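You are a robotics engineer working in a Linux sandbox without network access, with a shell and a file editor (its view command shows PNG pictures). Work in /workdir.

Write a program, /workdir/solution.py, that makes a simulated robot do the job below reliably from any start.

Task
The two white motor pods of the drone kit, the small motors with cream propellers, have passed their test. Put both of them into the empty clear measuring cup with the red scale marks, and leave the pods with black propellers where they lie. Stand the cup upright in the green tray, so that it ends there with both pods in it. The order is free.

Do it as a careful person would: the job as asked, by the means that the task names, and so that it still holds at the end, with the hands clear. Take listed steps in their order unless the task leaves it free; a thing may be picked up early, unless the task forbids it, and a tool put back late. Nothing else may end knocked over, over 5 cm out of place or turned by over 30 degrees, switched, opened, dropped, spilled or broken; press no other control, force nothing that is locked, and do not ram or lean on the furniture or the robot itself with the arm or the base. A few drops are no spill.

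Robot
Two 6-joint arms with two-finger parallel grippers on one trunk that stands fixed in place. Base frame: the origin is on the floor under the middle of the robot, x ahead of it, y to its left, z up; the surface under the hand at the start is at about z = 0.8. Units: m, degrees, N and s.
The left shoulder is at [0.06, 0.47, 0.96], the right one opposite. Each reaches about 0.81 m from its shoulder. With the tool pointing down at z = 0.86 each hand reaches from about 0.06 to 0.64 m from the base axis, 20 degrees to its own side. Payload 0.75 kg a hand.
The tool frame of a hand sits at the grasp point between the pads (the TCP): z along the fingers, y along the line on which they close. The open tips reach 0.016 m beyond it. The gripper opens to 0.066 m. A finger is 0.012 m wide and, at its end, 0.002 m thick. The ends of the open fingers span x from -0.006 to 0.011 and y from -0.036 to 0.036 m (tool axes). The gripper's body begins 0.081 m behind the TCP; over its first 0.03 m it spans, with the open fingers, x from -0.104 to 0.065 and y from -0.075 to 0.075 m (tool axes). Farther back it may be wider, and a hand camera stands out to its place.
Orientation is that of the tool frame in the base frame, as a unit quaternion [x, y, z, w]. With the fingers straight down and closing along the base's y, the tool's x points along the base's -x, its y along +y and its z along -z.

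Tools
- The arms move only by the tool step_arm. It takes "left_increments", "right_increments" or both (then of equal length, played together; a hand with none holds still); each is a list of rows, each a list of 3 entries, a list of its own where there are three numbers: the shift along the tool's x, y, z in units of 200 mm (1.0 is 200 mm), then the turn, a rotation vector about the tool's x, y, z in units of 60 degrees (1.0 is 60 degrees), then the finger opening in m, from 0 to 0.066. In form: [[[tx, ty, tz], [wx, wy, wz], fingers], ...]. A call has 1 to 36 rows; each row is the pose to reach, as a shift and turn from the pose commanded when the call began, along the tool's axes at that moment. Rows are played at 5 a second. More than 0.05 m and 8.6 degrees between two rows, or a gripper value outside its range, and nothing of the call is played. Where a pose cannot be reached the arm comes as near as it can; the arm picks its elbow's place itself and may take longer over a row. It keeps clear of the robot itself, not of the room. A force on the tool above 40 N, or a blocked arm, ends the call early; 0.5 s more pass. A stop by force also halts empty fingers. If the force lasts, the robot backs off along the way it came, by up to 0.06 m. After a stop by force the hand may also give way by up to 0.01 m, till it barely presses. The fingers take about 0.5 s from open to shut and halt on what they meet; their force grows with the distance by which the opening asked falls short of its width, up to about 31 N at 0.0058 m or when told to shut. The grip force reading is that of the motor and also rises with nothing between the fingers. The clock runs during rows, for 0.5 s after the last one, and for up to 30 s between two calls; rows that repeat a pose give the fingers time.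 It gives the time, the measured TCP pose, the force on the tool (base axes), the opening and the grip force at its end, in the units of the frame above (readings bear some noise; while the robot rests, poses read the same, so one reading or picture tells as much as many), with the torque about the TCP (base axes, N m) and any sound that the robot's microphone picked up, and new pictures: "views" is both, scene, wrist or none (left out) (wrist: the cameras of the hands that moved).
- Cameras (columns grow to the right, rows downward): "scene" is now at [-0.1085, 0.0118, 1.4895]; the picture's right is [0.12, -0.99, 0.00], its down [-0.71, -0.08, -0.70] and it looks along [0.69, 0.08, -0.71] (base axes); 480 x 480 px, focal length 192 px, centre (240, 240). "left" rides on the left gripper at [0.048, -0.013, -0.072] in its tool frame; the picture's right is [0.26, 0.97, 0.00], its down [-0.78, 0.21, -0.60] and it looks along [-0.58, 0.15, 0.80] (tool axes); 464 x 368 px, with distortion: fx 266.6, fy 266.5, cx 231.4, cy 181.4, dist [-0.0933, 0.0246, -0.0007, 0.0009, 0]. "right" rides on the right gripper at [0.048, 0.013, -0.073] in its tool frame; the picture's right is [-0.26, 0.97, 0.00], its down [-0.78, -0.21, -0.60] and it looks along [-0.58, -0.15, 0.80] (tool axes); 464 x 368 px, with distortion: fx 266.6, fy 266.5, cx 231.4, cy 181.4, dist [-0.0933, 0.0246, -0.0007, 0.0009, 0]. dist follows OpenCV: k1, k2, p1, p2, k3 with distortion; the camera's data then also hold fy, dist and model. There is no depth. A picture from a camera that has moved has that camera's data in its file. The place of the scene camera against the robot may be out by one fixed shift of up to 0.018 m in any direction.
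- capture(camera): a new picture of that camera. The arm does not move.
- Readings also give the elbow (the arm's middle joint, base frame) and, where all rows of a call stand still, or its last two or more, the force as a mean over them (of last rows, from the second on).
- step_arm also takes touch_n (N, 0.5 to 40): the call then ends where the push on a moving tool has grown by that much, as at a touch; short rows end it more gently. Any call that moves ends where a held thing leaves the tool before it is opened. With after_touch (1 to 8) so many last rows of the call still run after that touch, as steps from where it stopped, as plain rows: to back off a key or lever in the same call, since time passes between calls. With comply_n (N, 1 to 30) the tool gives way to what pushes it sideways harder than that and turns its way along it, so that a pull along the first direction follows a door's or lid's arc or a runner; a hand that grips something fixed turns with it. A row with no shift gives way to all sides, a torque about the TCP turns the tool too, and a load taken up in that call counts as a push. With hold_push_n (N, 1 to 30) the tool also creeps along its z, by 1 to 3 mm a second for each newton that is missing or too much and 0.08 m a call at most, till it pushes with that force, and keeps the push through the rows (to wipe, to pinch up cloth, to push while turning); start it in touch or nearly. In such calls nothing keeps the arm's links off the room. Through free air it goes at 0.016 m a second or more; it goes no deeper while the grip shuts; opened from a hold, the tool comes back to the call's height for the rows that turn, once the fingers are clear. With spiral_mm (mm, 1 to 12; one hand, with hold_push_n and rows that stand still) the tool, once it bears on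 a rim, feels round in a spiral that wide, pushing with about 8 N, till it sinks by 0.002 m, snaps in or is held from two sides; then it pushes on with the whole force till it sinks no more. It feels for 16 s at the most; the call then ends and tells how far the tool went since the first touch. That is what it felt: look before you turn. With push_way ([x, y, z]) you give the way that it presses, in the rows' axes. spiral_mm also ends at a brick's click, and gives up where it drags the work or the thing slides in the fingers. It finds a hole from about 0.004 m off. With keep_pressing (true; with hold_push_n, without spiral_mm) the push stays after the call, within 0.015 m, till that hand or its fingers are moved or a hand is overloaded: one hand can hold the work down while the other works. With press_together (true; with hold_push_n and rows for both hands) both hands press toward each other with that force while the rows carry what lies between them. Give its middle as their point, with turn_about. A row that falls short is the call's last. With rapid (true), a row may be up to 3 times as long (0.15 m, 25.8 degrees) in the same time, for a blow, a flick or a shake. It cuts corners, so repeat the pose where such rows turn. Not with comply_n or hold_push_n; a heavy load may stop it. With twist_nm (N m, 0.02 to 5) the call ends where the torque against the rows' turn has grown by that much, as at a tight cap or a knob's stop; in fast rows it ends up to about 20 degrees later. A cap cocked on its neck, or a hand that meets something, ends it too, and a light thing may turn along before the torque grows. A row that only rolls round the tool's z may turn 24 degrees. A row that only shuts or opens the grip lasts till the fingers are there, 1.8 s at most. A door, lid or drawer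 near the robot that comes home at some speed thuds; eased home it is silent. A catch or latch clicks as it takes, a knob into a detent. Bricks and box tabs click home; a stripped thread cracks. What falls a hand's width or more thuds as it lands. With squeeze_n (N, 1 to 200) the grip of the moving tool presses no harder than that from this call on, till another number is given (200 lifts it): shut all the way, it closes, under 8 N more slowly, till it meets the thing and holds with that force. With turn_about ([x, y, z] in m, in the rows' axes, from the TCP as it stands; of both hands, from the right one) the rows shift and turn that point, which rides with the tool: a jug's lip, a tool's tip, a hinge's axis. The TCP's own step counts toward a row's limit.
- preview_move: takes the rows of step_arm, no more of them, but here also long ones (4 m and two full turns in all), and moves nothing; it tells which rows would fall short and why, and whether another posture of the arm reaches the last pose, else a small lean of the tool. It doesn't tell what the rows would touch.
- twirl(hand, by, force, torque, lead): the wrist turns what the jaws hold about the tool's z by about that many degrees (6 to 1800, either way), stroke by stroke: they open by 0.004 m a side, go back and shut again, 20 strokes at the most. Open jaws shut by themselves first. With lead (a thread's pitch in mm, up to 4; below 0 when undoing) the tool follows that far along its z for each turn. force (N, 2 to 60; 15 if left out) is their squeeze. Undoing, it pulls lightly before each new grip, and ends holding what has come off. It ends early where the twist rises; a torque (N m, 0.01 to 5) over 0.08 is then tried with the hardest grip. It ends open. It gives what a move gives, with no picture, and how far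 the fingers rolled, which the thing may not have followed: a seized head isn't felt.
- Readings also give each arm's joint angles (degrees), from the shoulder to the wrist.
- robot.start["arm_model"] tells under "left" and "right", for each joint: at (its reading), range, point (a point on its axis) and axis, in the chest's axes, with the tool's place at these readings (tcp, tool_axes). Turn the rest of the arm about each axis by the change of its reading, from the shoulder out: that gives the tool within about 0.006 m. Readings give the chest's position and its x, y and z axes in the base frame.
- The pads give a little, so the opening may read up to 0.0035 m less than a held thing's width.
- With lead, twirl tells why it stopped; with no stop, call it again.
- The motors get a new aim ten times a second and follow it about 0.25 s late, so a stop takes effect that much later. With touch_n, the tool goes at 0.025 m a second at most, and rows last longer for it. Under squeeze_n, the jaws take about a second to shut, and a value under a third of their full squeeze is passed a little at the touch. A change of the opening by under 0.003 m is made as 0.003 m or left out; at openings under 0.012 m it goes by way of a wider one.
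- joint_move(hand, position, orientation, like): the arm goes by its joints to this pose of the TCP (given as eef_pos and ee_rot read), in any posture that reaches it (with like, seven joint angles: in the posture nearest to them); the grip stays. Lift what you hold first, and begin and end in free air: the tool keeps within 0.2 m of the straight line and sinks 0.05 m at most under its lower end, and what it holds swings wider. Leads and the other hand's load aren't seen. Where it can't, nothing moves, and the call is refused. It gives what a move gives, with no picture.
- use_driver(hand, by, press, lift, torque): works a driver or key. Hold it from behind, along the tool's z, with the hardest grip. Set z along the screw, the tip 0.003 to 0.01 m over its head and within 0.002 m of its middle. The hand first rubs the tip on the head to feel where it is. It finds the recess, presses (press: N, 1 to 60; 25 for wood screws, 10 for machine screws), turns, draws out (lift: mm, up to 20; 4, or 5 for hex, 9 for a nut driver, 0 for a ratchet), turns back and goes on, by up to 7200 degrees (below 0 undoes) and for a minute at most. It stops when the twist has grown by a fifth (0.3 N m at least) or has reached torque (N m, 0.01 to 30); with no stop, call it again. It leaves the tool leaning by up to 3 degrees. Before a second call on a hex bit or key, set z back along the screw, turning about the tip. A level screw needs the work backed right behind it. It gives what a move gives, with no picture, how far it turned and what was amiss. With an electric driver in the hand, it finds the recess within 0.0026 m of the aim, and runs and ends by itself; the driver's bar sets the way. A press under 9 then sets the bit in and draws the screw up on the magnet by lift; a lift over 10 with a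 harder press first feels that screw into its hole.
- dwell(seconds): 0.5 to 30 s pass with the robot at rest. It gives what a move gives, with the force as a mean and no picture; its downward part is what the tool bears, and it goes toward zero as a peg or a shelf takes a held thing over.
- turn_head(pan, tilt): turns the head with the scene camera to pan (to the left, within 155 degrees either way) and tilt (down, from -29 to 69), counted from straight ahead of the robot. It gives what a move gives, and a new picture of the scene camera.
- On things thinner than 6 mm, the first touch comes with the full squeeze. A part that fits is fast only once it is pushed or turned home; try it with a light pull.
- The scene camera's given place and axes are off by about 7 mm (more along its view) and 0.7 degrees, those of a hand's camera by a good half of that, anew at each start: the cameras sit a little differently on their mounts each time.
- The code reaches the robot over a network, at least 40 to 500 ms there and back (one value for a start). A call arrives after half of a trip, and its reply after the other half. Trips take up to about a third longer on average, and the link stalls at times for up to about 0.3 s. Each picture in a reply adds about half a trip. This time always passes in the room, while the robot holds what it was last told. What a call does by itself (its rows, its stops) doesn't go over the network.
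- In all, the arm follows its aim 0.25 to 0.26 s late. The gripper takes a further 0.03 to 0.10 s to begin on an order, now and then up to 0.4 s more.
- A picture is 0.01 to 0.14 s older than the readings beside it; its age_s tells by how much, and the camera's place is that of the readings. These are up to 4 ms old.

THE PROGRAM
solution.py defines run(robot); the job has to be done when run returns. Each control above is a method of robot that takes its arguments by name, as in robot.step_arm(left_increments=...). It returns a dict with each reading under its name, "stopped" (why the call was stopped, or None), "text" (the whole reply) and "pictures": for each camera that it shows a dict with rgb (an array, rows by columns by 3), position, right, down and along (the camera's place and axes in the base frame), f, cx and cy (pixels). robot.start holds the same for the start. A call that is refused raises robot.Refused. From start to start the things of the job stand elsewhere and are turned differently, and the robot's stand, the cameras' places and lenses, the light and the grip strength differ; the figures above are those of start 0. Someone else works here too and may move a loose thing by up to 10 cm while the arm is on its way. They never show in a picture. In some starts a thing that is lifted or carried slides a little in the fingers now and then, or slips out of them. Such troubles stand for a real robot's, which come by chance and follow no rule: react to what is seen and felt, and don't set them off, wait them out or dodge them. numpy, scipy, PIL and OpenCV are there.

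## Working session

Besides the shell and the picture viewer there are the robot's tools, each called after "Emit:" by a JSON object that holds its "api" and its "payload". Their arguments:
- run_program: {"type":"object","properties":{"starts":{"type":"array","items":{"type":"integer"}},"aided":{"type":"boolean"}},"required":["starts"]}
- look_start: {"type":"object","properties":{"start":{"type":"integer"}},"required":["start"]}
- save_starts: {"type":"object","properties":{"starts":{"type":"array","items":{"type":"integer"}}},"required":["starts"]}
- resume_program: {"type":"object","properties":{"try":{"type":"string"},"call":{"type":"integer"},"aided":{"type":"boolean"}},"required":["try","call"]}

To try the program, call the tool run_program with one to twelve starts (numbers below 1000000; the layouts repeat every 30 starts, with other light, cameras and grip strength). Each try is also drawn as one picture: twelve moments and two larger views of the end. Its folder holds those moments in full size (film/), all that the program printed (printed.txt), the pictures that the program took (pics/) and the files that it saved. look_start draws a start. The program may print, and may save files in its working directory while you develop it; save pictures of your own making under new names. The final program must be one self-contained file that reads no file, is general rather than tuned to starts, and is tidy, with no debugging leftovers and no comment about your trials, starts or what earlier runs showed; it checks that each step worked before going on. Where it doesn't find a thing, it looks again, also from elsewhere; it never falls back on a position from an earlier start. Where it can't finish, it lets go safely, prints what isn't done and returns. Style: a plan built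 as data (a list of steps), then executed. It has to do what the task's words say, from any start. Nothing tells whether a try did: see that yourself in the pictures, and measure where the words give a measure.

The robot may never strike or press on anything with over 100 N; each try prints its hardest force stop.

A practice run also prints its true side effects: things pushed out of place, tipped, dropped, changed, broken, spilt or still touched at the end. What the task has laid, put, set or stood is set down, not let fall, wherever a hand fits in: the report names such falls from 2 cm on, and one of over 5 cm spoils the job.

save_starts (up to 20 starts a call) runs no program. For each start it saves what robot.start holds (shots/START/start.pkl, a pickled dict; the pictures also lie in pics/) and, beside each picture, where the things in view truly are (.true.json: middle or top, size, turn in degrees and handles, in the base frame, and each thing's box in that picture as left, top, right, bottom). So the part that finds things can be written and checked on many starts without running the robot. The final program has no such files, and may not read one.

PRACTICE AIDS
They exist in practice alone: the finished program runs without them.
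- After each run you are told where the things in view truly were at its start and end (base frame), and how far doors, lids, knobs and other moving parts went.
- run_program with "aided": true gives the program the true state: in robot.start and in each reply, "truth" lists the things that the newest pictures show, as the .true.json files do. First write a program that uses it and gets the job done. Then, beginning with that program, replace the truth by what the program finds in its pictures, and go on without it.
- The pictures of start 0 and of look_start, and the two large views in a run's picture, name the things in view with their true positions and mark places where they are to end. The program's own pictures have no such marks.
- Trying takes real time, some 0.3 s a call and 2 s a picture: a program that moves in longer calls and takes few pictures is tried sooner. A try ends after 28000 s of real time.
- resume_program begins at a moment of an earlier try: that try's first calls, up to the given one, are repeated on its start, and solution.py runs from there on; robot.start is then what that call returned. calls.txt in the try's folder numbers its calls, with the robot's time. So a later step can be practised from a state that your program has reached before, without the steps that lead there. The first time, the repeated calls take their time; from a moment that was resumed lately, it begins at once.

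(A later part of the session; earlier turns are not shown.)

```bash
cd /workdir; cp -r src /tmp/src_v9; ls src dev; cat dev/mk.sh; wc -l src/*.py
```

```text
dev:
007_start4_ba.pkl
007_start7_ba.pkl
Q.txt
aims.py
ba0.py
ba1.py
c1.py
c2.py
c3.py
c4.py
c5.py
c6.py
c7.py
calls.py
d1.py
d2.py
data.py
dbg.py
drop.py
e2.py
e3.py
e4.py
e5.py
e6.py
e7.py
e8.py
e9.py
ed.py
f1.py
fault.py
fitk.py
g1.py
geo.py
hg.py
ih.py
ih2.py
ih3.py
ih4.py
ih5.py
ih6.py
ih7.py
k1.py
k10.py
k11.py
k12.py
k13.py
k14.py
k15.py
k16.py
k17.py
k18.py
k19.py
k2.py
k20.py
k21.py
k22.py
k23.py
k24.py
k25.py
k26.py
k27.py
k28.py
k29.py
k3.py
k30.py
k31.py
k32.py
k33.py
k34.py
k35.py
k4.py
k5.py
k6.py
k7.py
k8.py
k9.py
kin.py
kinds.py
lay.py
lg.sh
lg2.sh
lib0.py
lib1.py
low.py
m1.py
mk.sh
mkres.sh
mod.py
p1.py
p2.py
podA.pkl
podfit.py
podfit2.py
podgeo.py
podposes7.pkl
r1.py
r10.py
r11.py
r12.py
r2.py
r3.py
r4.py
r5.py
r6.py
r7.py
r8.py
r9.py
replay.py
res_tmp.py
resume.py
rp.py
seg.sh
sh.py
sim.py
sim2.py
sim3.py
sim4.py
simb.py
simc.py
simd.py
sime.py
t1.py
t2.py
t3.py
t4.py
t5.py
t6.py
tr.py
tri.py
u1.py
u2.py
u3.py
v1.py
v2.py
v3.py
v4.py
v5.py
v6.py
v7.py
w1.py
w2.py
x7.py
xlib.py
xsettle.py

src:
a_geometry.py
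b_cameras.py
c_arms.py
c_hand.py
d_cup.py
e_pods.py
f_bench.py
g_plans.py
h_job.py
#!/bin/sh
cd /workdir/dev; cat ../src/[a-y]_*.py xlib.py "$@" > ../solution.py
  114 src/a_geometry.py
  276 src/b_cameras.py
  207 src/c_arms.py
   37 src/c_hand.py
  108 src/d_cup.py
  326 src/e_pods.py
   93 src/f_bench.py
  209 src/g_plans.py
  538 src/h_job.py
 1908 total
```

```bash
cd /workdir; cat src/h_job.py
```

```text
# ---------------------------------------------------------------- the job

SURVEY = np.array([[20, 12, 85, 0, 53, -150], [35, -10, 110, 0, 70, -50], [50, -15, 118, 0, 65, 60],
                   [60, -18, 119, 0, 48, 150], [55, -3, 104, 0, 49, 150], [75, 19, 79, 0, 42, 150],
                   [62, 19, 79, 0, 42, 150], [48, 19, 79, 0, 42, 150], [32, 19, 79, 0, 42, 150]], float)
CLEAR_CUP, LEAST_CUP, LEAST_EXPECTED_CUP, LEAST_TRAY = 0.5, 0.34, 0.25, 0.55
LEAST_PINCH, LEAST_CUP_GRIP = 0.001, 0.04
IN_PASSING, AT_A_GLANCE = 1, 2


def note(*values):
    pass


def spot_under(pod):
    return np.r_[pod.at(POD_MIDDLE)[:2], TABLE + 0.02]


class Job:
    """What is known of the bench, and the actions that the plan is made of. None stands for: to be looked at."""

    def __init__(self, robot):
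        self.arm, self.other_arm = Arm(robot, "left"), Arm(robot, "right")
        self.setbacks, self.overview, self.surveys, self.overview_searched = 0, None, 0, False
        self.cup, self.cup_hint, self.cup_doubt, self.cup_misses = None, None, 0, 0
        self.tray, self.tray_hint, self.tray_doubt = None, None, False
        self.loose, self.contents, self.unseen, self.pod_hints = [], [], [], []
        self.held, self.poised, self.taken_at = None, False, None
        self.carry, self.cup_width = None, None
        self.withdrawn = False

    # What holds at present

    def arm_suits(self):
        return self.setbacks < 2

    def arm_aside(self):
        return self.other_arm.q[0] < 8

    def surveyed(self):
        return self.overview is not None

    def cup_known(self):
        return self.cup is not None

    def pods_known(self):
        return sum(pod.white for pod in self.loose + self.contents) + (self.held is not None) >= 2

    def is_in(self, pod):
        middles = pod.at(np.array([POD_MIDDLE, POD_BALANCE])) - self.cup.place
        return middles[:, 2].max() < CUP_HEIGHT - 0.002 and np.hypot(*middles[:, :2].T).max() < CUP_FOOT

    def loaded(self, count):
        return sum(pod.white and self.is_in(pod) for pod in self.contents) >= count

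    def picked(self, count):
        return self.held is not None or self.loaded(count)

    def brought(self, count):
        return self.poised or self.loaded(count)

    def tray_known(self):
        return self.tray is not None

    def cup_stood(self):
        """A cup that is moved out of the tray while a pod is on its way gets that pod first."""
        return self.tray.spare(self.cup.place) > -0.003 or self.held is not None

    def cup_taken(self):
        return self.carry is not None or self.cup_stood()

    # Looking

    def visit(self, postures):
        """A picture from each of these postures."""
        views = []
        for q in postures:
            self.arm.travel(q)
            views.append(self.arm.hide_load(self.arm.look(learn=True)))
        self.arm.eye.calibrate()
        return views

    def get_clear(self):
        self.arm.rise()
        if self.held is None:
            self.arm.opening = WIDE_OPEN

    def look_around(self, target, distance, slant, count):
        self.get_clear()
        return self.visit(self.arm.tour(target, distance, slant, count))

    def change_hands(self):
        """Leave the rest to the other arm, whose camera has to see everything for itself."""
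        self.withdraw()
        self.arm, self.other_arm, self.setbacks, self.withdrawn = self.other_arm, self.arm, 0, False
        self.overview = self.cup = self.tray = None
        self.pod_hints, self.loose = self.pod_hints + [spot_under(pod) for pod in self.loose if pod.white], []

    def make_room(self):
        self.other_arm.travel(np.r_[5.0, self.other_arm.q[1:]])

    def survey(self):
        self.get_clear()
        postures = SURVEY + (0, -9, 6)[self.surveys % 3] * np.eye(6)[0]
        self.overview = self.visit(postures[:4]) + self.visit(postures[4:])
        self.surveys, self.overview_searched = self.surveys + 1, False

    def near_bench(self, ahead):
        """The middle of the working arm's part of the bench, this far ahead."""
        return np.array([ahead, -0.1 * MIRROR[self.arm.side]])

    def floor_at(self, place):
        return TABLE + TRAY_FLOOR * (self.tray_hint is not None and self.tray_hint.spare(place) > -0.01)

    def shift_cup(self, place):
        """Take the cup, and the pods with it, to be at this place now."""
        for pod in self.contents + self.unseen:
            pod.place = pod.place + place - self.cup_hint
        if self.cup_hint is not None and np.linalg.norm(place - self.cup_hint) > 0.004:
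            self.cup_doubt, self.tray = 0, None
        self.cup_hint = place

    def inspect_cup(self):
        if self.cup_hint is None or self.cup_misses:
            sighted = locate_cup(self.overview, self.near_bench(0.4), 0.32)
            if self.cup_hint is None or sighted.score > CLEAR_CUP:
                self.shift_cup(sighted.place)
        near, floor = self.cup_hint, self.floor_at(self.cup_hint)
        distance, slant = ((0.2, 45), (0.16, 55), (0.24, 35))[self.cup_misses % 3]
        views = self.look_around(near + 0.05 * UP, distance, slant, 5)
        cup, lately = locate_cup(views, near, 0.13, floor), locate_cup(views[-2:], near, 0.13, floor)
        note("cup", cup.place, cup.score, "lately", lately.place, lately.score)
        if lately.score > CLEAR_CUP and np.linalg.norm(lately.place - cup.place) > 0.004:
            cup, views = lately, None
        elif cup.score < CLEAR_CUP and self.contents + self.unseen:
            cup = self.cup_by_contents(views, near, floor) or cup
        if cup.score < (LEAST_CUP if np.linalg.norm(cup.place - near) > 0.006 else LEAST_EXPECTED_CUP):
            self.cup_misses, self.overview = self.cup_misses + 1, None
            raise Trouble("the cup is not to be seen")
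        self.cup_misses = 0
        self.shift_cup(cup.place)
        if views is None or np.linalg.norm(cup.place - near) > 0.04:
            raise Trouble("the cup has been moved")
        if self.contents + self.unseen:
            self.find_contents(views, cup)
        self.cup = cup

    def cup_by_contents(self, views, near, floor):
        """Against some backgrounds the cup hardly shows, but the pods that it holds aloft do."""
        expected = self.contents + self.unseen
        pods = recognise_pods(views, expected)
        if pods:
            shifts = [min((pod.place - other.place for other in expected), key=np.linalg.norm) for pod in pods]
            cup = locate_cup(views, near + np.mean(shifts, 0), 0.003, floor)
        else:
            pods = detect_pods(views, near, 0.12, (0.05, 0.13), [], len(expected))
            middles = [pod.at(POD_MIDDLE) for pod in pods if pod.at(POD_MIDDLE)[2] > TABLE + 0.045]
            cup = locate_cup(views, np.mean(middles, 0), 0.012, floor) if middles else None
        note("cup by pods", cup and cup.place, cup and cup.score, pods)
        return cup and Cup(cup.place, CLEAR_CUP)

    def find_contents(self, views, cup):
        expected = self.contents + self.unseen
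        for distance in (0.16, 0.2, None):
            found = pods_in_cup(views, cup, expected)
            note("contents", found)
            if len(found) == len(expected) or distance is None:
                break
            views = views + self.look_around(cup.place + 0.075 * UP, distance, 55, 4)
        expected.sort(key=lambda pod: min((np.linalg.norm(pod.place - other.place) for other in found), default=0))
        self.contents, self.unseen = found, expected[len(found):]
        if self.unseen:
            self.pod_hints.append(np.r_[cup.place[:2], TABLE + 0.02])

    def find_pods(self):
        if not self.pod_hints and self.overview_searched:
            self.overview, self.cup, self.setbacks = None, None, self.setbacks + 1
            raise Trouble("a white pod is not to be seen")
        if not self.pod_hints:
            self.pod_hints, self.overview_searched = likely_pod_spots(self.overview, self.near_bench(0.5), 0.36)[:3], True
        spot, views = self.pod_hints.pop(0), []
        for distance in (0.21, 0.26):
            views += self.look_around(spot, distance, 50, 6)
            away = [pod for pod in self.loose if np.abs(pod.at(POD_MIDDLE) - spot)[:2].max() > 0.1]
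            found = recognise_pods(views, [pod for pod in self.loose if pod not in away])
            found += detect_pods(views, spot, 0.12, ON_THE_BENCH, self.contents + found)
            note("pods at", spot, found)
            self.loose = found + [pod for pod in away if not any(pod.overlaps(other) for other in found)]
            if self.pods_known():
                self.pod_hints, self.unseen = [], []
                return

    def find_tray(self):
        near = self.tray_hint or locate_tray(self.overview, np.array([0.4, 0.0]), 0.32)
        tray = locate_tray(self.look_around(near.place + 0.05 * UP, 0.24, 40, 3), near.place, 0.13)
        note("tray", tray.place, tray.yaw, tray.score)
        if tray.score < LEAST_TRAY:
            self.tray_hint = self.overview = None
            raise Trouble("the green tray is not to be seen")
        self.tray_doubt &= bool(np.linalg.norm(tray.place - near.place) < 0.008)
        self.tray = self.tray_hint = tray

    def confirm_cup(self, view, care):
        """Check that the cup stands where it stood. A doubt calls for a better look, which settles doubts of its kind."""
        evidence = self.cup.shows(self.arm.hide_load(view).hide(balls_of(self.contents)))
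        note("confirm", evidence, care)
        if evidence < 0.66 and care > self.cup_doubt:
            self.cup, self.cup_doubt = self.cup if care == IN_PASSING else None, care
            raise Trouble("the cup may have been moved")

    def glance_at_cup(self, bound_for):
        """Look down at the cup from close by the posture that the arm is bound for, without holding a pod high over it."""
        self.get_clear()
        q, _, strain = self.arm.outlooks(self.cup.place + 0.04 * UP, 0.19, 50)
        if self.held is not None:
            places, axes = self.arm.eye.tool_pose(q)
            aside = np.linalg.norm((places + axes @ self.held.at(POD_BALANCE) - self.cup.place)[:, :2], axis=1)
            strain = strain + 15 * np.maximum(0.07 - aside, 0)
        self.arm.travel(q[np.argmin(strain + 0.01 * np.abs(q - bound_for).max(1))], 0.025)
        return self.arm.look()

    # The pods

    def obstacles(self, apart=()):
        things = self.loose + self.contents + [self.cup, self.tray_hint]
        return balls_of(thing for thing in things if thing is not None and thing not in apart)

    def lose_track(self, pod):
        """Forget where a pod lies, so that it is looked for again."""
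        if pod in self.contents:
            self.cup = None
        else:
            self.loose.remove(pod)
            self.pod_hints = [spot_under(pod)]

    def pick_pod(self):
        """Take a pod that has not gone right into the cup, else the nearest white one that can be taken."""
        if all(self.is_in(pod) for pod in self.contents):
            pods = sorted((pod for pod in self.loose if pod.white), key=lambda pod: pod.place[0])
        else:
            pods = [max(self.contents, key=lambda pod: pod.at(POD_MIDDLE)[2])]
        for planner, action in ((plan_pinch, self.pinch_pod), (plan_turn_over, self.turn_pod_over)):
            for least_gap in (0.0005, -0.003):
                for pod in pods:
                    if poses := planner(self.arm, pod, self.obstacles([pod]), least_gap):
                        return action(pod, poses)
            self.setbacks += 1
        self.lose_track(pods[0])
        raise Trouble("no way to take hold of a pod")

    def take_pod(self, pod, pose, opening, squeeze, widths):
        """Shut the fingers on a pod and check that they hold it; gives the pod in the tool frame."""
        arm, (place, axes) = self.arm, pose
        ready = place - STAND_OFF * axes[:, 2]
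        arm.rise()
        arm.opening = opening
        arm.travel(arm.eye.joints_for(ready + 0.06 * UP, axes))
        arm.slide((ready, axes))
        arm.settle((ready, axes), 0.0025)
        view, tips = arm.look(), place + TIP * axes[:, 2]
        again = pod.copy().fit([view], (3, 2, 1), pod.keep_near(0.002))
        shift = np.cross(again.at((tips - pod.place) @ pod.axes) - tips, unit(tips - view.place))
        note("ready", again, "shift", np.linalg.norm(shift), again.shows([view], *again.parts()))
        if again.score < 0.12 or np.linalg.norm(shift) > 0.005:
            self.lose_track(pod)
            raise Trouble("a pod has been moved")
        arm.slide((place - 0.008 * axes[:, 2], axes), 0.005)
        arm.slide(pose, 0.004)
        arm.settle(pose)
        arm.grip(0.0, 8, squeeze_n=squeeze)
        note("shut", arm.width)
        if not widths[0] < arm.width < widths[1]:
            arm.let_go(opening)
            arm.slide((ready, axes), 0.005)
            self.lose_track(pod)
            raise Trouble("the fingers missed a pod")
        (self.contents if pod in self.contents else self.loose).remove(pod)
        self.taken_at = arm.pose
        return pod.carried(undone(arm.pose))

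    def lift_pod(self, pod):
        place, axes = self.taken_at
        self.arm.load = pod.balls()
        self.arm.slide((place + 0.045 * plan_lift(pod.carried(self.taken_at), self.obstacles()), axes), 0.005)
        self.arm.rise()

    def pinch_pod(self, pod, pose):
        pod = self.take_pod(pod, pose, PINCH_OPENING, 200, (0.0012, 0.006))
        self.held, self.arm.least_width, self.setbacks = Pinched(pod), LEAST_PINCH, 0
        self.lift_pod(pod)
        self.follow_held(self.arm.look())

    def turn_pod_over(self, pod, poses):
        pod = self.take_pod(pod, poses[0], BODY_OPENING, 12, (0.005, 0.014))
        self.lift_pod(pod)
        self.lay_pod_down(pod, poses[1], BODY_OPENING)

    def follow_held(self, view):
        """See how the pod now sits in the fingers, and tell how far it has slid."""
        before = self.held.copy()
        self.held.follow(self.arm.eye.from_tool(view))
        self.arm.load = self.held.balls()
        note("held", self.held.carried(self.arm.pose), "was", before.carried(self.arm.pose), self.held.score, self.arm.width)
        return np.linalg.norm(self.arm.load - before.balls(), axis=1).max()

    def held_shows(self):
        """Whether the latest look found the pod in the fingers; if they read shut, it has to show twice as well."""
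        return self.held.score > LEAST_HELD * (1 if self.arm.width > LEAST_PINCH else 2)

    def release_planner(self):
        return Release(self.arm, self.held, self.cup, self.contents, self.obstacles([self.cup] + self.contents))

    def above_cup(self, place, axes):
        """The pose straight above this one at which the held pod clears the cup and what is in it."""
        top = balls_of([self.cup] + self.contents)[:, 2].max() - TABLE
        return place + (top + 0.012 - self.arm.load_height(place, axes)) * UP, axes

    def bring_pod(self):
        place, axes = self.release_planner().anywhere(not self.contents)
        view = self.glance_at_cup(self.arm.eye.joints_for(*self.above_cup(place, axes)))
        slid = self.follow_held(view)
        if not self.held_shows():
            raise Slipped("the pod does not show in the fingers")
        self.confirm_cup(view, AT_A_GLANCE)
        if slid > 0.003:
            place, axes = self.release_planner().anywhere(not self.contents)
        place, axes = self.above_cup(place, axes)
        self.arm.travel(self.arm.eye.joints_for(place + 0.02 * UP, axes), 0.025)
        self.arm.slide((place, axes))
        self.poised = True

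    def check_pod_and_cup(self):
        view = self.arm.look()
        slid = self.follow_held(view)
        self.confirm_cup(view, IN_PASSING)
        return slid

    def put_pod(self):
        arm, self.poised = self.arm, False
        self.check_pod_and_cup()
        place, axes = self.release_planner().near(arm.pose[1], 4)
        arm.slide(self.above_cup(place, axes))
        arm.settle(self.above_cup(place, axes), 0.0025)
        for above in (0.03, 0.012):
            arm.slide((place + above * UP, axes), 0.005)
        if self.check_pod_and_cup() > 0.003:
            arm.slide(self.above_cup(place, axes))
            self.poised = True
            raise Trouble("the pod has slid in the fingers")
        arm.slide((place + 0.001 * UP, axes), 0.003)
        arm.settle((place + 0.001 * UP, axes), tries=3)
        note("release", self.held.carried(arm.pose))
        self.contents.append(self.held.carried(arm.pose))
        self.held, self.cup, self.cup_doubt = None, None, 0
        self.leave_pod((place, axes), RELEASE_OPENING)

    def leave_pod(self, pose, opening):
        self.arm.let_go(opening)
        self.arm.slide((pose[0] - 0.025 * pose[1][:, 2], pose[1]), 0.004)
        self.arm.slide((pose[0] - 0.04 * pose[1][:, 2] + 0.07 * UP, pose[1]), 0.015)

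    def expect_below(self, pod):
        """This pod, given in the tool frame, leaves the fingers: look for it on the bench, and in the cup if that is near."""
        pod, self.held = pod.carried(self.arm.pose), None
        self.pod_hints = [spot_under(pod)]
        if np.linalg.norm((pod.at(POD_MIDDLE) - self.cup_hint)[:2]) < 0.08:
            self.unseen, self.cup = self.unseen + [pod], None

    def lay_pod_down(self, pod, pose, opening):
        self.arm.least_width = None
        self.arm.rise()
        self.arm.travel(self.arm.eye.joints_for(pose[0] + 0.07 * UP, pose[1]), 0.025)
        self.arm.slide(pose, 0.005)
        self.expect_below(pod)
        self.leave_pod(pose, opening)

    def put_pod_back(self):
        self.lay_pod_down(self.held, (self.taken_at[0] + 0.012 * UP, self.taken_at[1]), RELEASE_OPENING)

    # The cup

    def take_cup(self):
        arm = self.arm
        goal, obstacles = self.tray.place + TRAY_FLOOR * UP, self.obstacles([self.cup] + self.contents)
        (place, axes), end = plan_carry(arm, self.cup, goal, self.contents, obstacles, self.tray.balls())
        ready = place - 0.06 * axes[:, 2]
        self.confirm_cup(self.glance_at_cup(self.arm.eye.joints_for(ready + 0.07 * UP, axes)), AT_A_GLANCE)
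        arm.travel(self.arm.eye.joints_for(ready + 0.07 * UP, axes))
        arm.slide((ready, axes))
        arm.settle((ready, axes), 0.0025)
        self.confirm_cup(arm.look(), IN_PASSING)
        arm.slide((place - 0.02 * axes[:, 2], axes), 0.006)
        arm.slide((place, axes), 0.005)
        arm.settle((place, axes))
        arm.grip(0.0, 9, squeeze_n=25)
        note("shut on cup", arm.width, arm.squeeze)
        if not 0.046 < arm.width < 0.06:
            self.cup = None
            self.leave_cup()
            raise Trouble("the fingers missed the cup")
        arm.least_width, self.cup_width, self.carry, self.taken_at = LEAST_CUP_GRIP, arm.width, end, (place, axes)

    def carried_pods(self, pose):
        """The pods in the held cup when the tool has this pose."""
        return [pod.carried(undone(self.taken_at)).carried(pose) for pod in self.contents]

    def expect_cup_at(self, pose):
        """The held cup leaves the fingers with the tool at this pose: have it and the tray looked at again."""
        self.contents = self.carried_pods(pose)
        self.cup_hint = pose[0] + pose[1] @ ((self.cup.place - self.taken_at[0]) @ self.taken_at[1])
        self.cup, self.cup_doubt, self.tray, self.carry = None, 0, None, None

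    def leave_cup(self):
        place, axes = self.arm.pose
        self.arm.let_go(WIDE_OPEN)
        self.arm.slide((place - 0.06 * axes[:, 2], axes), 0.006)
        self.arm.rise()

    def cup_sunk(self):
        """How far the held cup has slid down, going by how far its taper has pushed the fingers apart."""
        return max(self.arm.width - self.cup_width, 0.0) / 2 * CUP_HEIGHT / (CUP_RIM - CUP_FOOT)

    def carry_cup_over(self, pose):
        """Carry the cup at a height that clears the tray's wall, and make sure of that height shortly before the end."""
        arm, height = self.arm, self.taken_at[0][2] + CUP_LIFT
        way = np.linalg.norm((pose[0] - arm.pose[0])[:2])
        for place, axes in zip(*between(arm.pose, pose, [1 - 0.11 / way, 1.0] if way > 0.15 else [1.0])):
            for _ in range(3):
                if arm.pose[0][2] < height + self.cup_sunk() - 0.006:
                    arm.slide((np.r_[arm.pose[0][:2], height + self.cup_sunk()], arm.pose[1]), 0.006)
            over = np.r_[place[:2], height + self.cup_sunk()], axes
            arm.slide(over, 0.012)
        arm.settle(over, 0.003, 2)

    def lower_cup(self, pose):
        """Bring the cup down to where it stands with the tool at this pose, and tell how far it has stayed above that."""
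        for above, step in ((0.008, 0.005), (-0.001, 0.003)):
            self.arm.slide((pose[0] + (above + self.cup_sunk()) * UP, pose[1]), step, free=False)
        note("lowered", self.arm.pose[0][2] - pose[0][2], "sunk", self.cup_sunk())
        return self.arm.pose[0][2] - pose[0][2] - self.cup_sunk()

    def release_cup(self, pose):
        self.expect_cup_at(pose)
        self.leave_cup()

    def stand_cup_in_tray(self):
        self.carry_cup_over(self.carry)
        evidence = self.tray.shows(self.arm.look().hide(balls_of(self.carried_pods(self.arm.pose))))
        note("tray below", evidence)
        if evidence < 0.55 and not self.tray_doubt:
            self.tray_doubt = True
            self.put_back()
            raise Trouble("the tray may have been moved")
        if self.lower_cup(self.carry) > 0.6 * TRAY_HEIGHT:
            self.put_back()
            raise Trouble("the cup has not come down to the tray's floor")
        self.release_cup(self.carry)

    # Ending, and mishaps

    def withdraw(self):
        self.arm.rise()
        self.arm.travel(SURVEY[0] * [1, 1, 1, 1, 1, 0])
        self.withdrawn = True

    def put_back(self):
        """Set down whatever the hand holds where it was taken."""
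        if self.carry is not None:
            self.carry_cup_over(self.taken_at)
            self.lower_cup(self.taken_at)
            self.release_cup(self.taken_at)
        elif self.held is not None:
            self.put_pod_back()

    def recover(self):
        """Take stock when the load may have slipped out. A pod can hang on although the fingers read shut."""
        arm, (place, axes) = self.arm, self.arm.pose
        if self.carry is not None:
            self.release_cup((np.r_[place[:2], self.taken_at[0][2]], axes))
        elif self.held is not None:
            self.follow_held(arm.look())
            if not self.held_shows() and arm.width > LEAST_PINCH:
                self.put_pod_back()
            elif not self.held_shows():
                self.expect_below(self.held)
                arm.let_go(RELEASE_OPENING)

    def attempt(self, purpose, action):
        """Do an action; if it fails, say why and leave things so that the plan can go on."""
        try:
            action(self)
        except self.arm.robot.Refused as refusal:
            print(f"Trying to {purpose}: a move was refused ({refusal}).")
            self.arm.adrift = True
        except (ArithmeticError, LookupError, ValueError, cv2.error) as error:
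            print(f"Trying to {purpose}: what was seen could not be worked out ({error!r}).")
        except Trouble as trouble:
            print(f"Trying to {purpose}: {trouble}.")
            if isinstance(trouble, Slipped):
                self.attempt("take stock", Job.recover)


# Each step: what it is for, how to tell that this holds, what to do otherwise, and how often that may be tried.
PLAN = [
    ("choose an arm that can reach the pods", Job.arm_suits, Job.change_hands, 3),
    ("move the idle arm aside", Job.arm_aside, Job.make_room, 8),
    ("look over the bench", Job.surveyed, Job.survey, 10),
    ("find the cup and see what is in it", Job.cup_known, Job.inspect_cup, 40),
    ("find the green tray", Job.tray_known, Job.find_tray, 14),
    ("take hold of the cup", Job.cup_taken, Job.take_cup, 12),
    ("stand the cup in the tray", Job.cup_stood, Job.stand_cup_in_tray, 8),
    ("find both white pods", Job.pods_known, Job.find_pods, 16),
    ("pick up a white pod", lambda job: job.picked(1), Job.pick_pod, 10),
    ("bring it over the cup", lambda job: job.brought(1), Job.bring_pod, 20),
    ("put it into the cup", lambda job: job.loaded(1), Job.put_pod, 20),
    ("pick up the other white pod", lambda job: job.picked(2), Job.pick_pod, 12),
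    ("bring that one over the cup", lambda job: job.brought(2), Job.bring_pod, 24),
    ("put it into the cup as well", lambda job: job.loaded(2), Job.put_pod, 24),
    ("take the hand away", lambda job: job.withdrawn, Job.withdraw, 3),
]


def run(robot):
    """Do the first step of the plan whose result does not hold, again and again, till all of them hold."""
    job, tries = Job(robot), [0] * len(PLAN)
    while (number := next((n for n, step in enumerate(PLAN) if not step[1](job)), None)) is not None:
        purpose, _, action, most = PLAN[number]
        if tries[number] == most:
            job.attempt("put down what is held", Job.put_back)
            job.attempt("take the hand away", Job.withdraw)
            print(f"Not done: could not {purpose}, nor do the steps after that.")
            return
        tries[number] += 1
        note("STEP", purpose)
        job.attempt(purpose, action)
    print("Both white pods are in the cup, and the cup stands in the tray.")
```

```bash
cd /workdir/dev; ./mk.sh dbg.py; cat dbg.py xlib.py | head -80; cat lg2.sh
```

```text
import time,traceback
_run=run; STATE={}
def _fmt(v):
    if isinstance(v,Pod):
        j=STATE['job']; c=j.cup_hint if j.cup_hint is not None else np.zeros(3)
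        s='<%s hub %s z %s b %.0f s %.2f'%('W' if v.white else 'b',v.place.round(4),v.axes[:,2].round(2),v.blade,v.score)
        if np.linalg.norm((v.place-c)[:2])<.06: s+=' mid %s com %s up %s'%(((v.at(POD_MIDDLE)-c)*1000).round(),((v.at(POD_BALANCE)-c)*1000).round(),v.axes[2].round(2))
        return s+'>'
    if isinstance(v,list): return ''.join('\n      '+_fmt(x) for x in v) if v and isinstance(v[0],Pod) else str([_fmt(x) for x in v])
    if isinstance(v,float): return '%.4g'%v
    return str(v)
NOTES=[]
def _plain(v): return [_plain(x) for x in v] if isinstance(v,list) else dict(v.__dict__) if isinstance(v,(Pod,Cup,Tray)) else v
def note(*values):
    NOTES.append((STATE['spy'].n,_plain(list(values))))
    spy=STATE['spy']; PRINT(spy.n,'t%.0f'%spy.last['t'],*[_fmt(v) for v in values])
    if values[0] in ('release','contents','shut','shut on cup'):
        c=next((t for t in spy.truth if t['name']=='measuring cup'),None)
        if c: PRINT('      TRUE cup',c['centre'],c.get('tilt'),[((np.array(t['centre'])-c['centre']+[0,0,.04])*1000).round().tolist() for t in spy.truth if 'white clock' in t['name']])
    if values[0] in ('release','held','ready') and spy.truth:
        j=STATE['job']; c=next((t for t in spy.truth if t['name']=='measuring cup'),None); pod=values[1]
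        P=[t for t in spy.truth if t['name']=='propeller']
        if c and P and j.cup is not None:
            off=j.cup.place+[0,0,.04]-c['centre']; p=min(P,key=lambda t:np.linalg.norm(t['centre']+off-pod.place)); T=j.arm.pose[1]
            PRINT('      hub err(tool)',((p['centre']+off-pod.place)@T*1000).round(1),'axis err',np.degrees(np.cross(pod.axes[:,2],unit(p['axis']))@T).round(1),'q',j.arm.q.round())
_init=Job.__init__
def _spy_init(self,robot): STATE['job']=self; _init(self,robot)
Job.__init__=_spy_init
_print=print
def print(*a,**k):
    _print(*a,**k)
    if 'file' not in k: PRINT('PRINT',*a)
_add=Eye.add
def _spy_add(self,*a,**k):
    v=_add(self,*a,**k); v.call=STATE['spy'].n; v.truth=STATE['spy'].truth; return v
Eye.add=_spy_add
def run(robot):
    spy=STATE['spy']=Spy(robot); pickle.dump(dict(robot.start),open('start.pkl','wb')); t=time.process_time()
    try: _run(spy)
    except Exception: PRINT(traceback.format_exc()); _print('CRASH')
    finally:
        PRINT('end',spy.n,spy.last['t'],'cpu',time.process_time()-t,STATE['job'].arm.eye.errors); save(); e=STATE['job'].arm.eye
        pickle.dump(dict(errors=e.errors,poses={v.call:(v.place,v.axes) for v in e.views},notes=NOTES),open('eye.pkl','wb'))
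_settle=Arm.settle
def _spy_settle(self,pose,*a,**k):
    n=STATE['spy'].n; e0=np.linalg.norm(pose[0]-self.pose[0]); _settle(self,pose,*a,**k)
    PRINT('   settle',a,k,'%.1f'%(e0*1000),'calls',STATE['spy'].n-n,'left',((self.pose[0]-pose[0])@pose[1]*1000).round(1))
Arm.settle=_spy_settle

import pickle
LOG=[]
def PRINT(*a):
    with open('out.txt','a') as f: print(*a,file=f)
np.set_printoptions(suppress=True,linewidth=200,precision=4)
class Spy:
    def __init__(s,robot): s.r=robot; s.start=robot.start; s.Refused=robot.Refused; s.last=robot.start; s.n=0; s.where={}; s.truth=robot.start.get('truth',[])
    def __getattr__(s,name):
        f=getattr(s.r,name)
        def g(**kw):
            r=f(**kw); s.n+=1; LOG.append((name,dict(r),kw))
            if 'left_eef_pos' in r: s.last=r
            if r.get('stopped'): PRINT('STOPPED',s.n,r['stopped'][:90],r.get('left_grip_width'),np.round(r.get('left_joint angles',[])))
            for k in r:
                if 'sound' in k or 'heard' in k or 'micro' in k: PRINT('SOUND',s.n,k,r[k])
            if 'out of reach' in r.get('text','') or 'short' in r.get('text',''): PRINT('SHORT',s.n,[l for l in r['text'].split('\n') if 'short' in l or 'reach' in l])
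            if r.get('truth'):
                s.truth=r['truth']
                for t in s.truth:
                    if t['name'] in ('measuring cup','pass tray'):
                        o=s.where.get(t['name']); s.where[t['name']]=t['centre']
                        if o and np.abs(np.subtract(o,t['centre'])).max()>.0025: PRINT('   ## moved',s.n,t['name'],o,t['centre'],t.get('tilt'))
            return r
        return g
def save(): pickle.dump(LOG,open('log.pkl','wb'))
def tell(spy,names=('white','measuring cup','propeller')):
    for t in spy.truth:
        if any(n in t['name'] for n in names): PRINT('   ',{k:v for k,v in t.items() if k in('name','centre','size','yaw','tilt','axis','now','foot_top_z')})
def rep(tag,arm,pose=None):
    h=arm.pose; r=arm.robot.last
    PRINT(arm.robot.n,tag,h[0],'' if pose is None else ('err',((h[0]-pose[0])*1000).round(1),round(float(angle_between(h[1],pose[1])),1)),'w',arm.width,arm.squeeze,'F',r[arm.side+'_ft_force'],'q',arm.q.round(0))
#!/bin/sh
# key lines only
for r in "$@"; do echo "== $r"; grep -E "^[0-9]+ t[0-9]+ (cup|confirm|tray|lowered|shut on cup|release)|## moved|STOPPED|SHORT|PRINT|TRUE|FAULT|Error|mid \[" ../runs/$r/out.txt | grep -v " held " | sed -E -e 's/<W hub.* s ([0-9.]+) mid (\[[^]]*\]).*up (\[[^]]*\])>/pod \1 \2/' -e 's/ t[0-9]+//' -e 's/lately \[[^]]*\]/l/' -e 's/([0-9]\.[0-9]{3})[0-9]+/\1/g' -e 's/## moved ([0-9]+) measuring cup \[[^]]*\]/MV\1/' -e 's/TRUE cup \[[^]]*\]/T/' -e 's/\.0([],])/\1/g' -e 's/\. / /g' -e 's/PRINT Trying to/!!/' -e 's/STOPPED ([0-9]+) (.{25}).*/STOP\1/' -e 's/\[-?[0-9]{3}, -?[0-9]+, -?[0-9]+\],? ?//g' -e 's/confirm/cf/' | tr '\n' '|' | sed 's/  */ /g'; echo; done
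```

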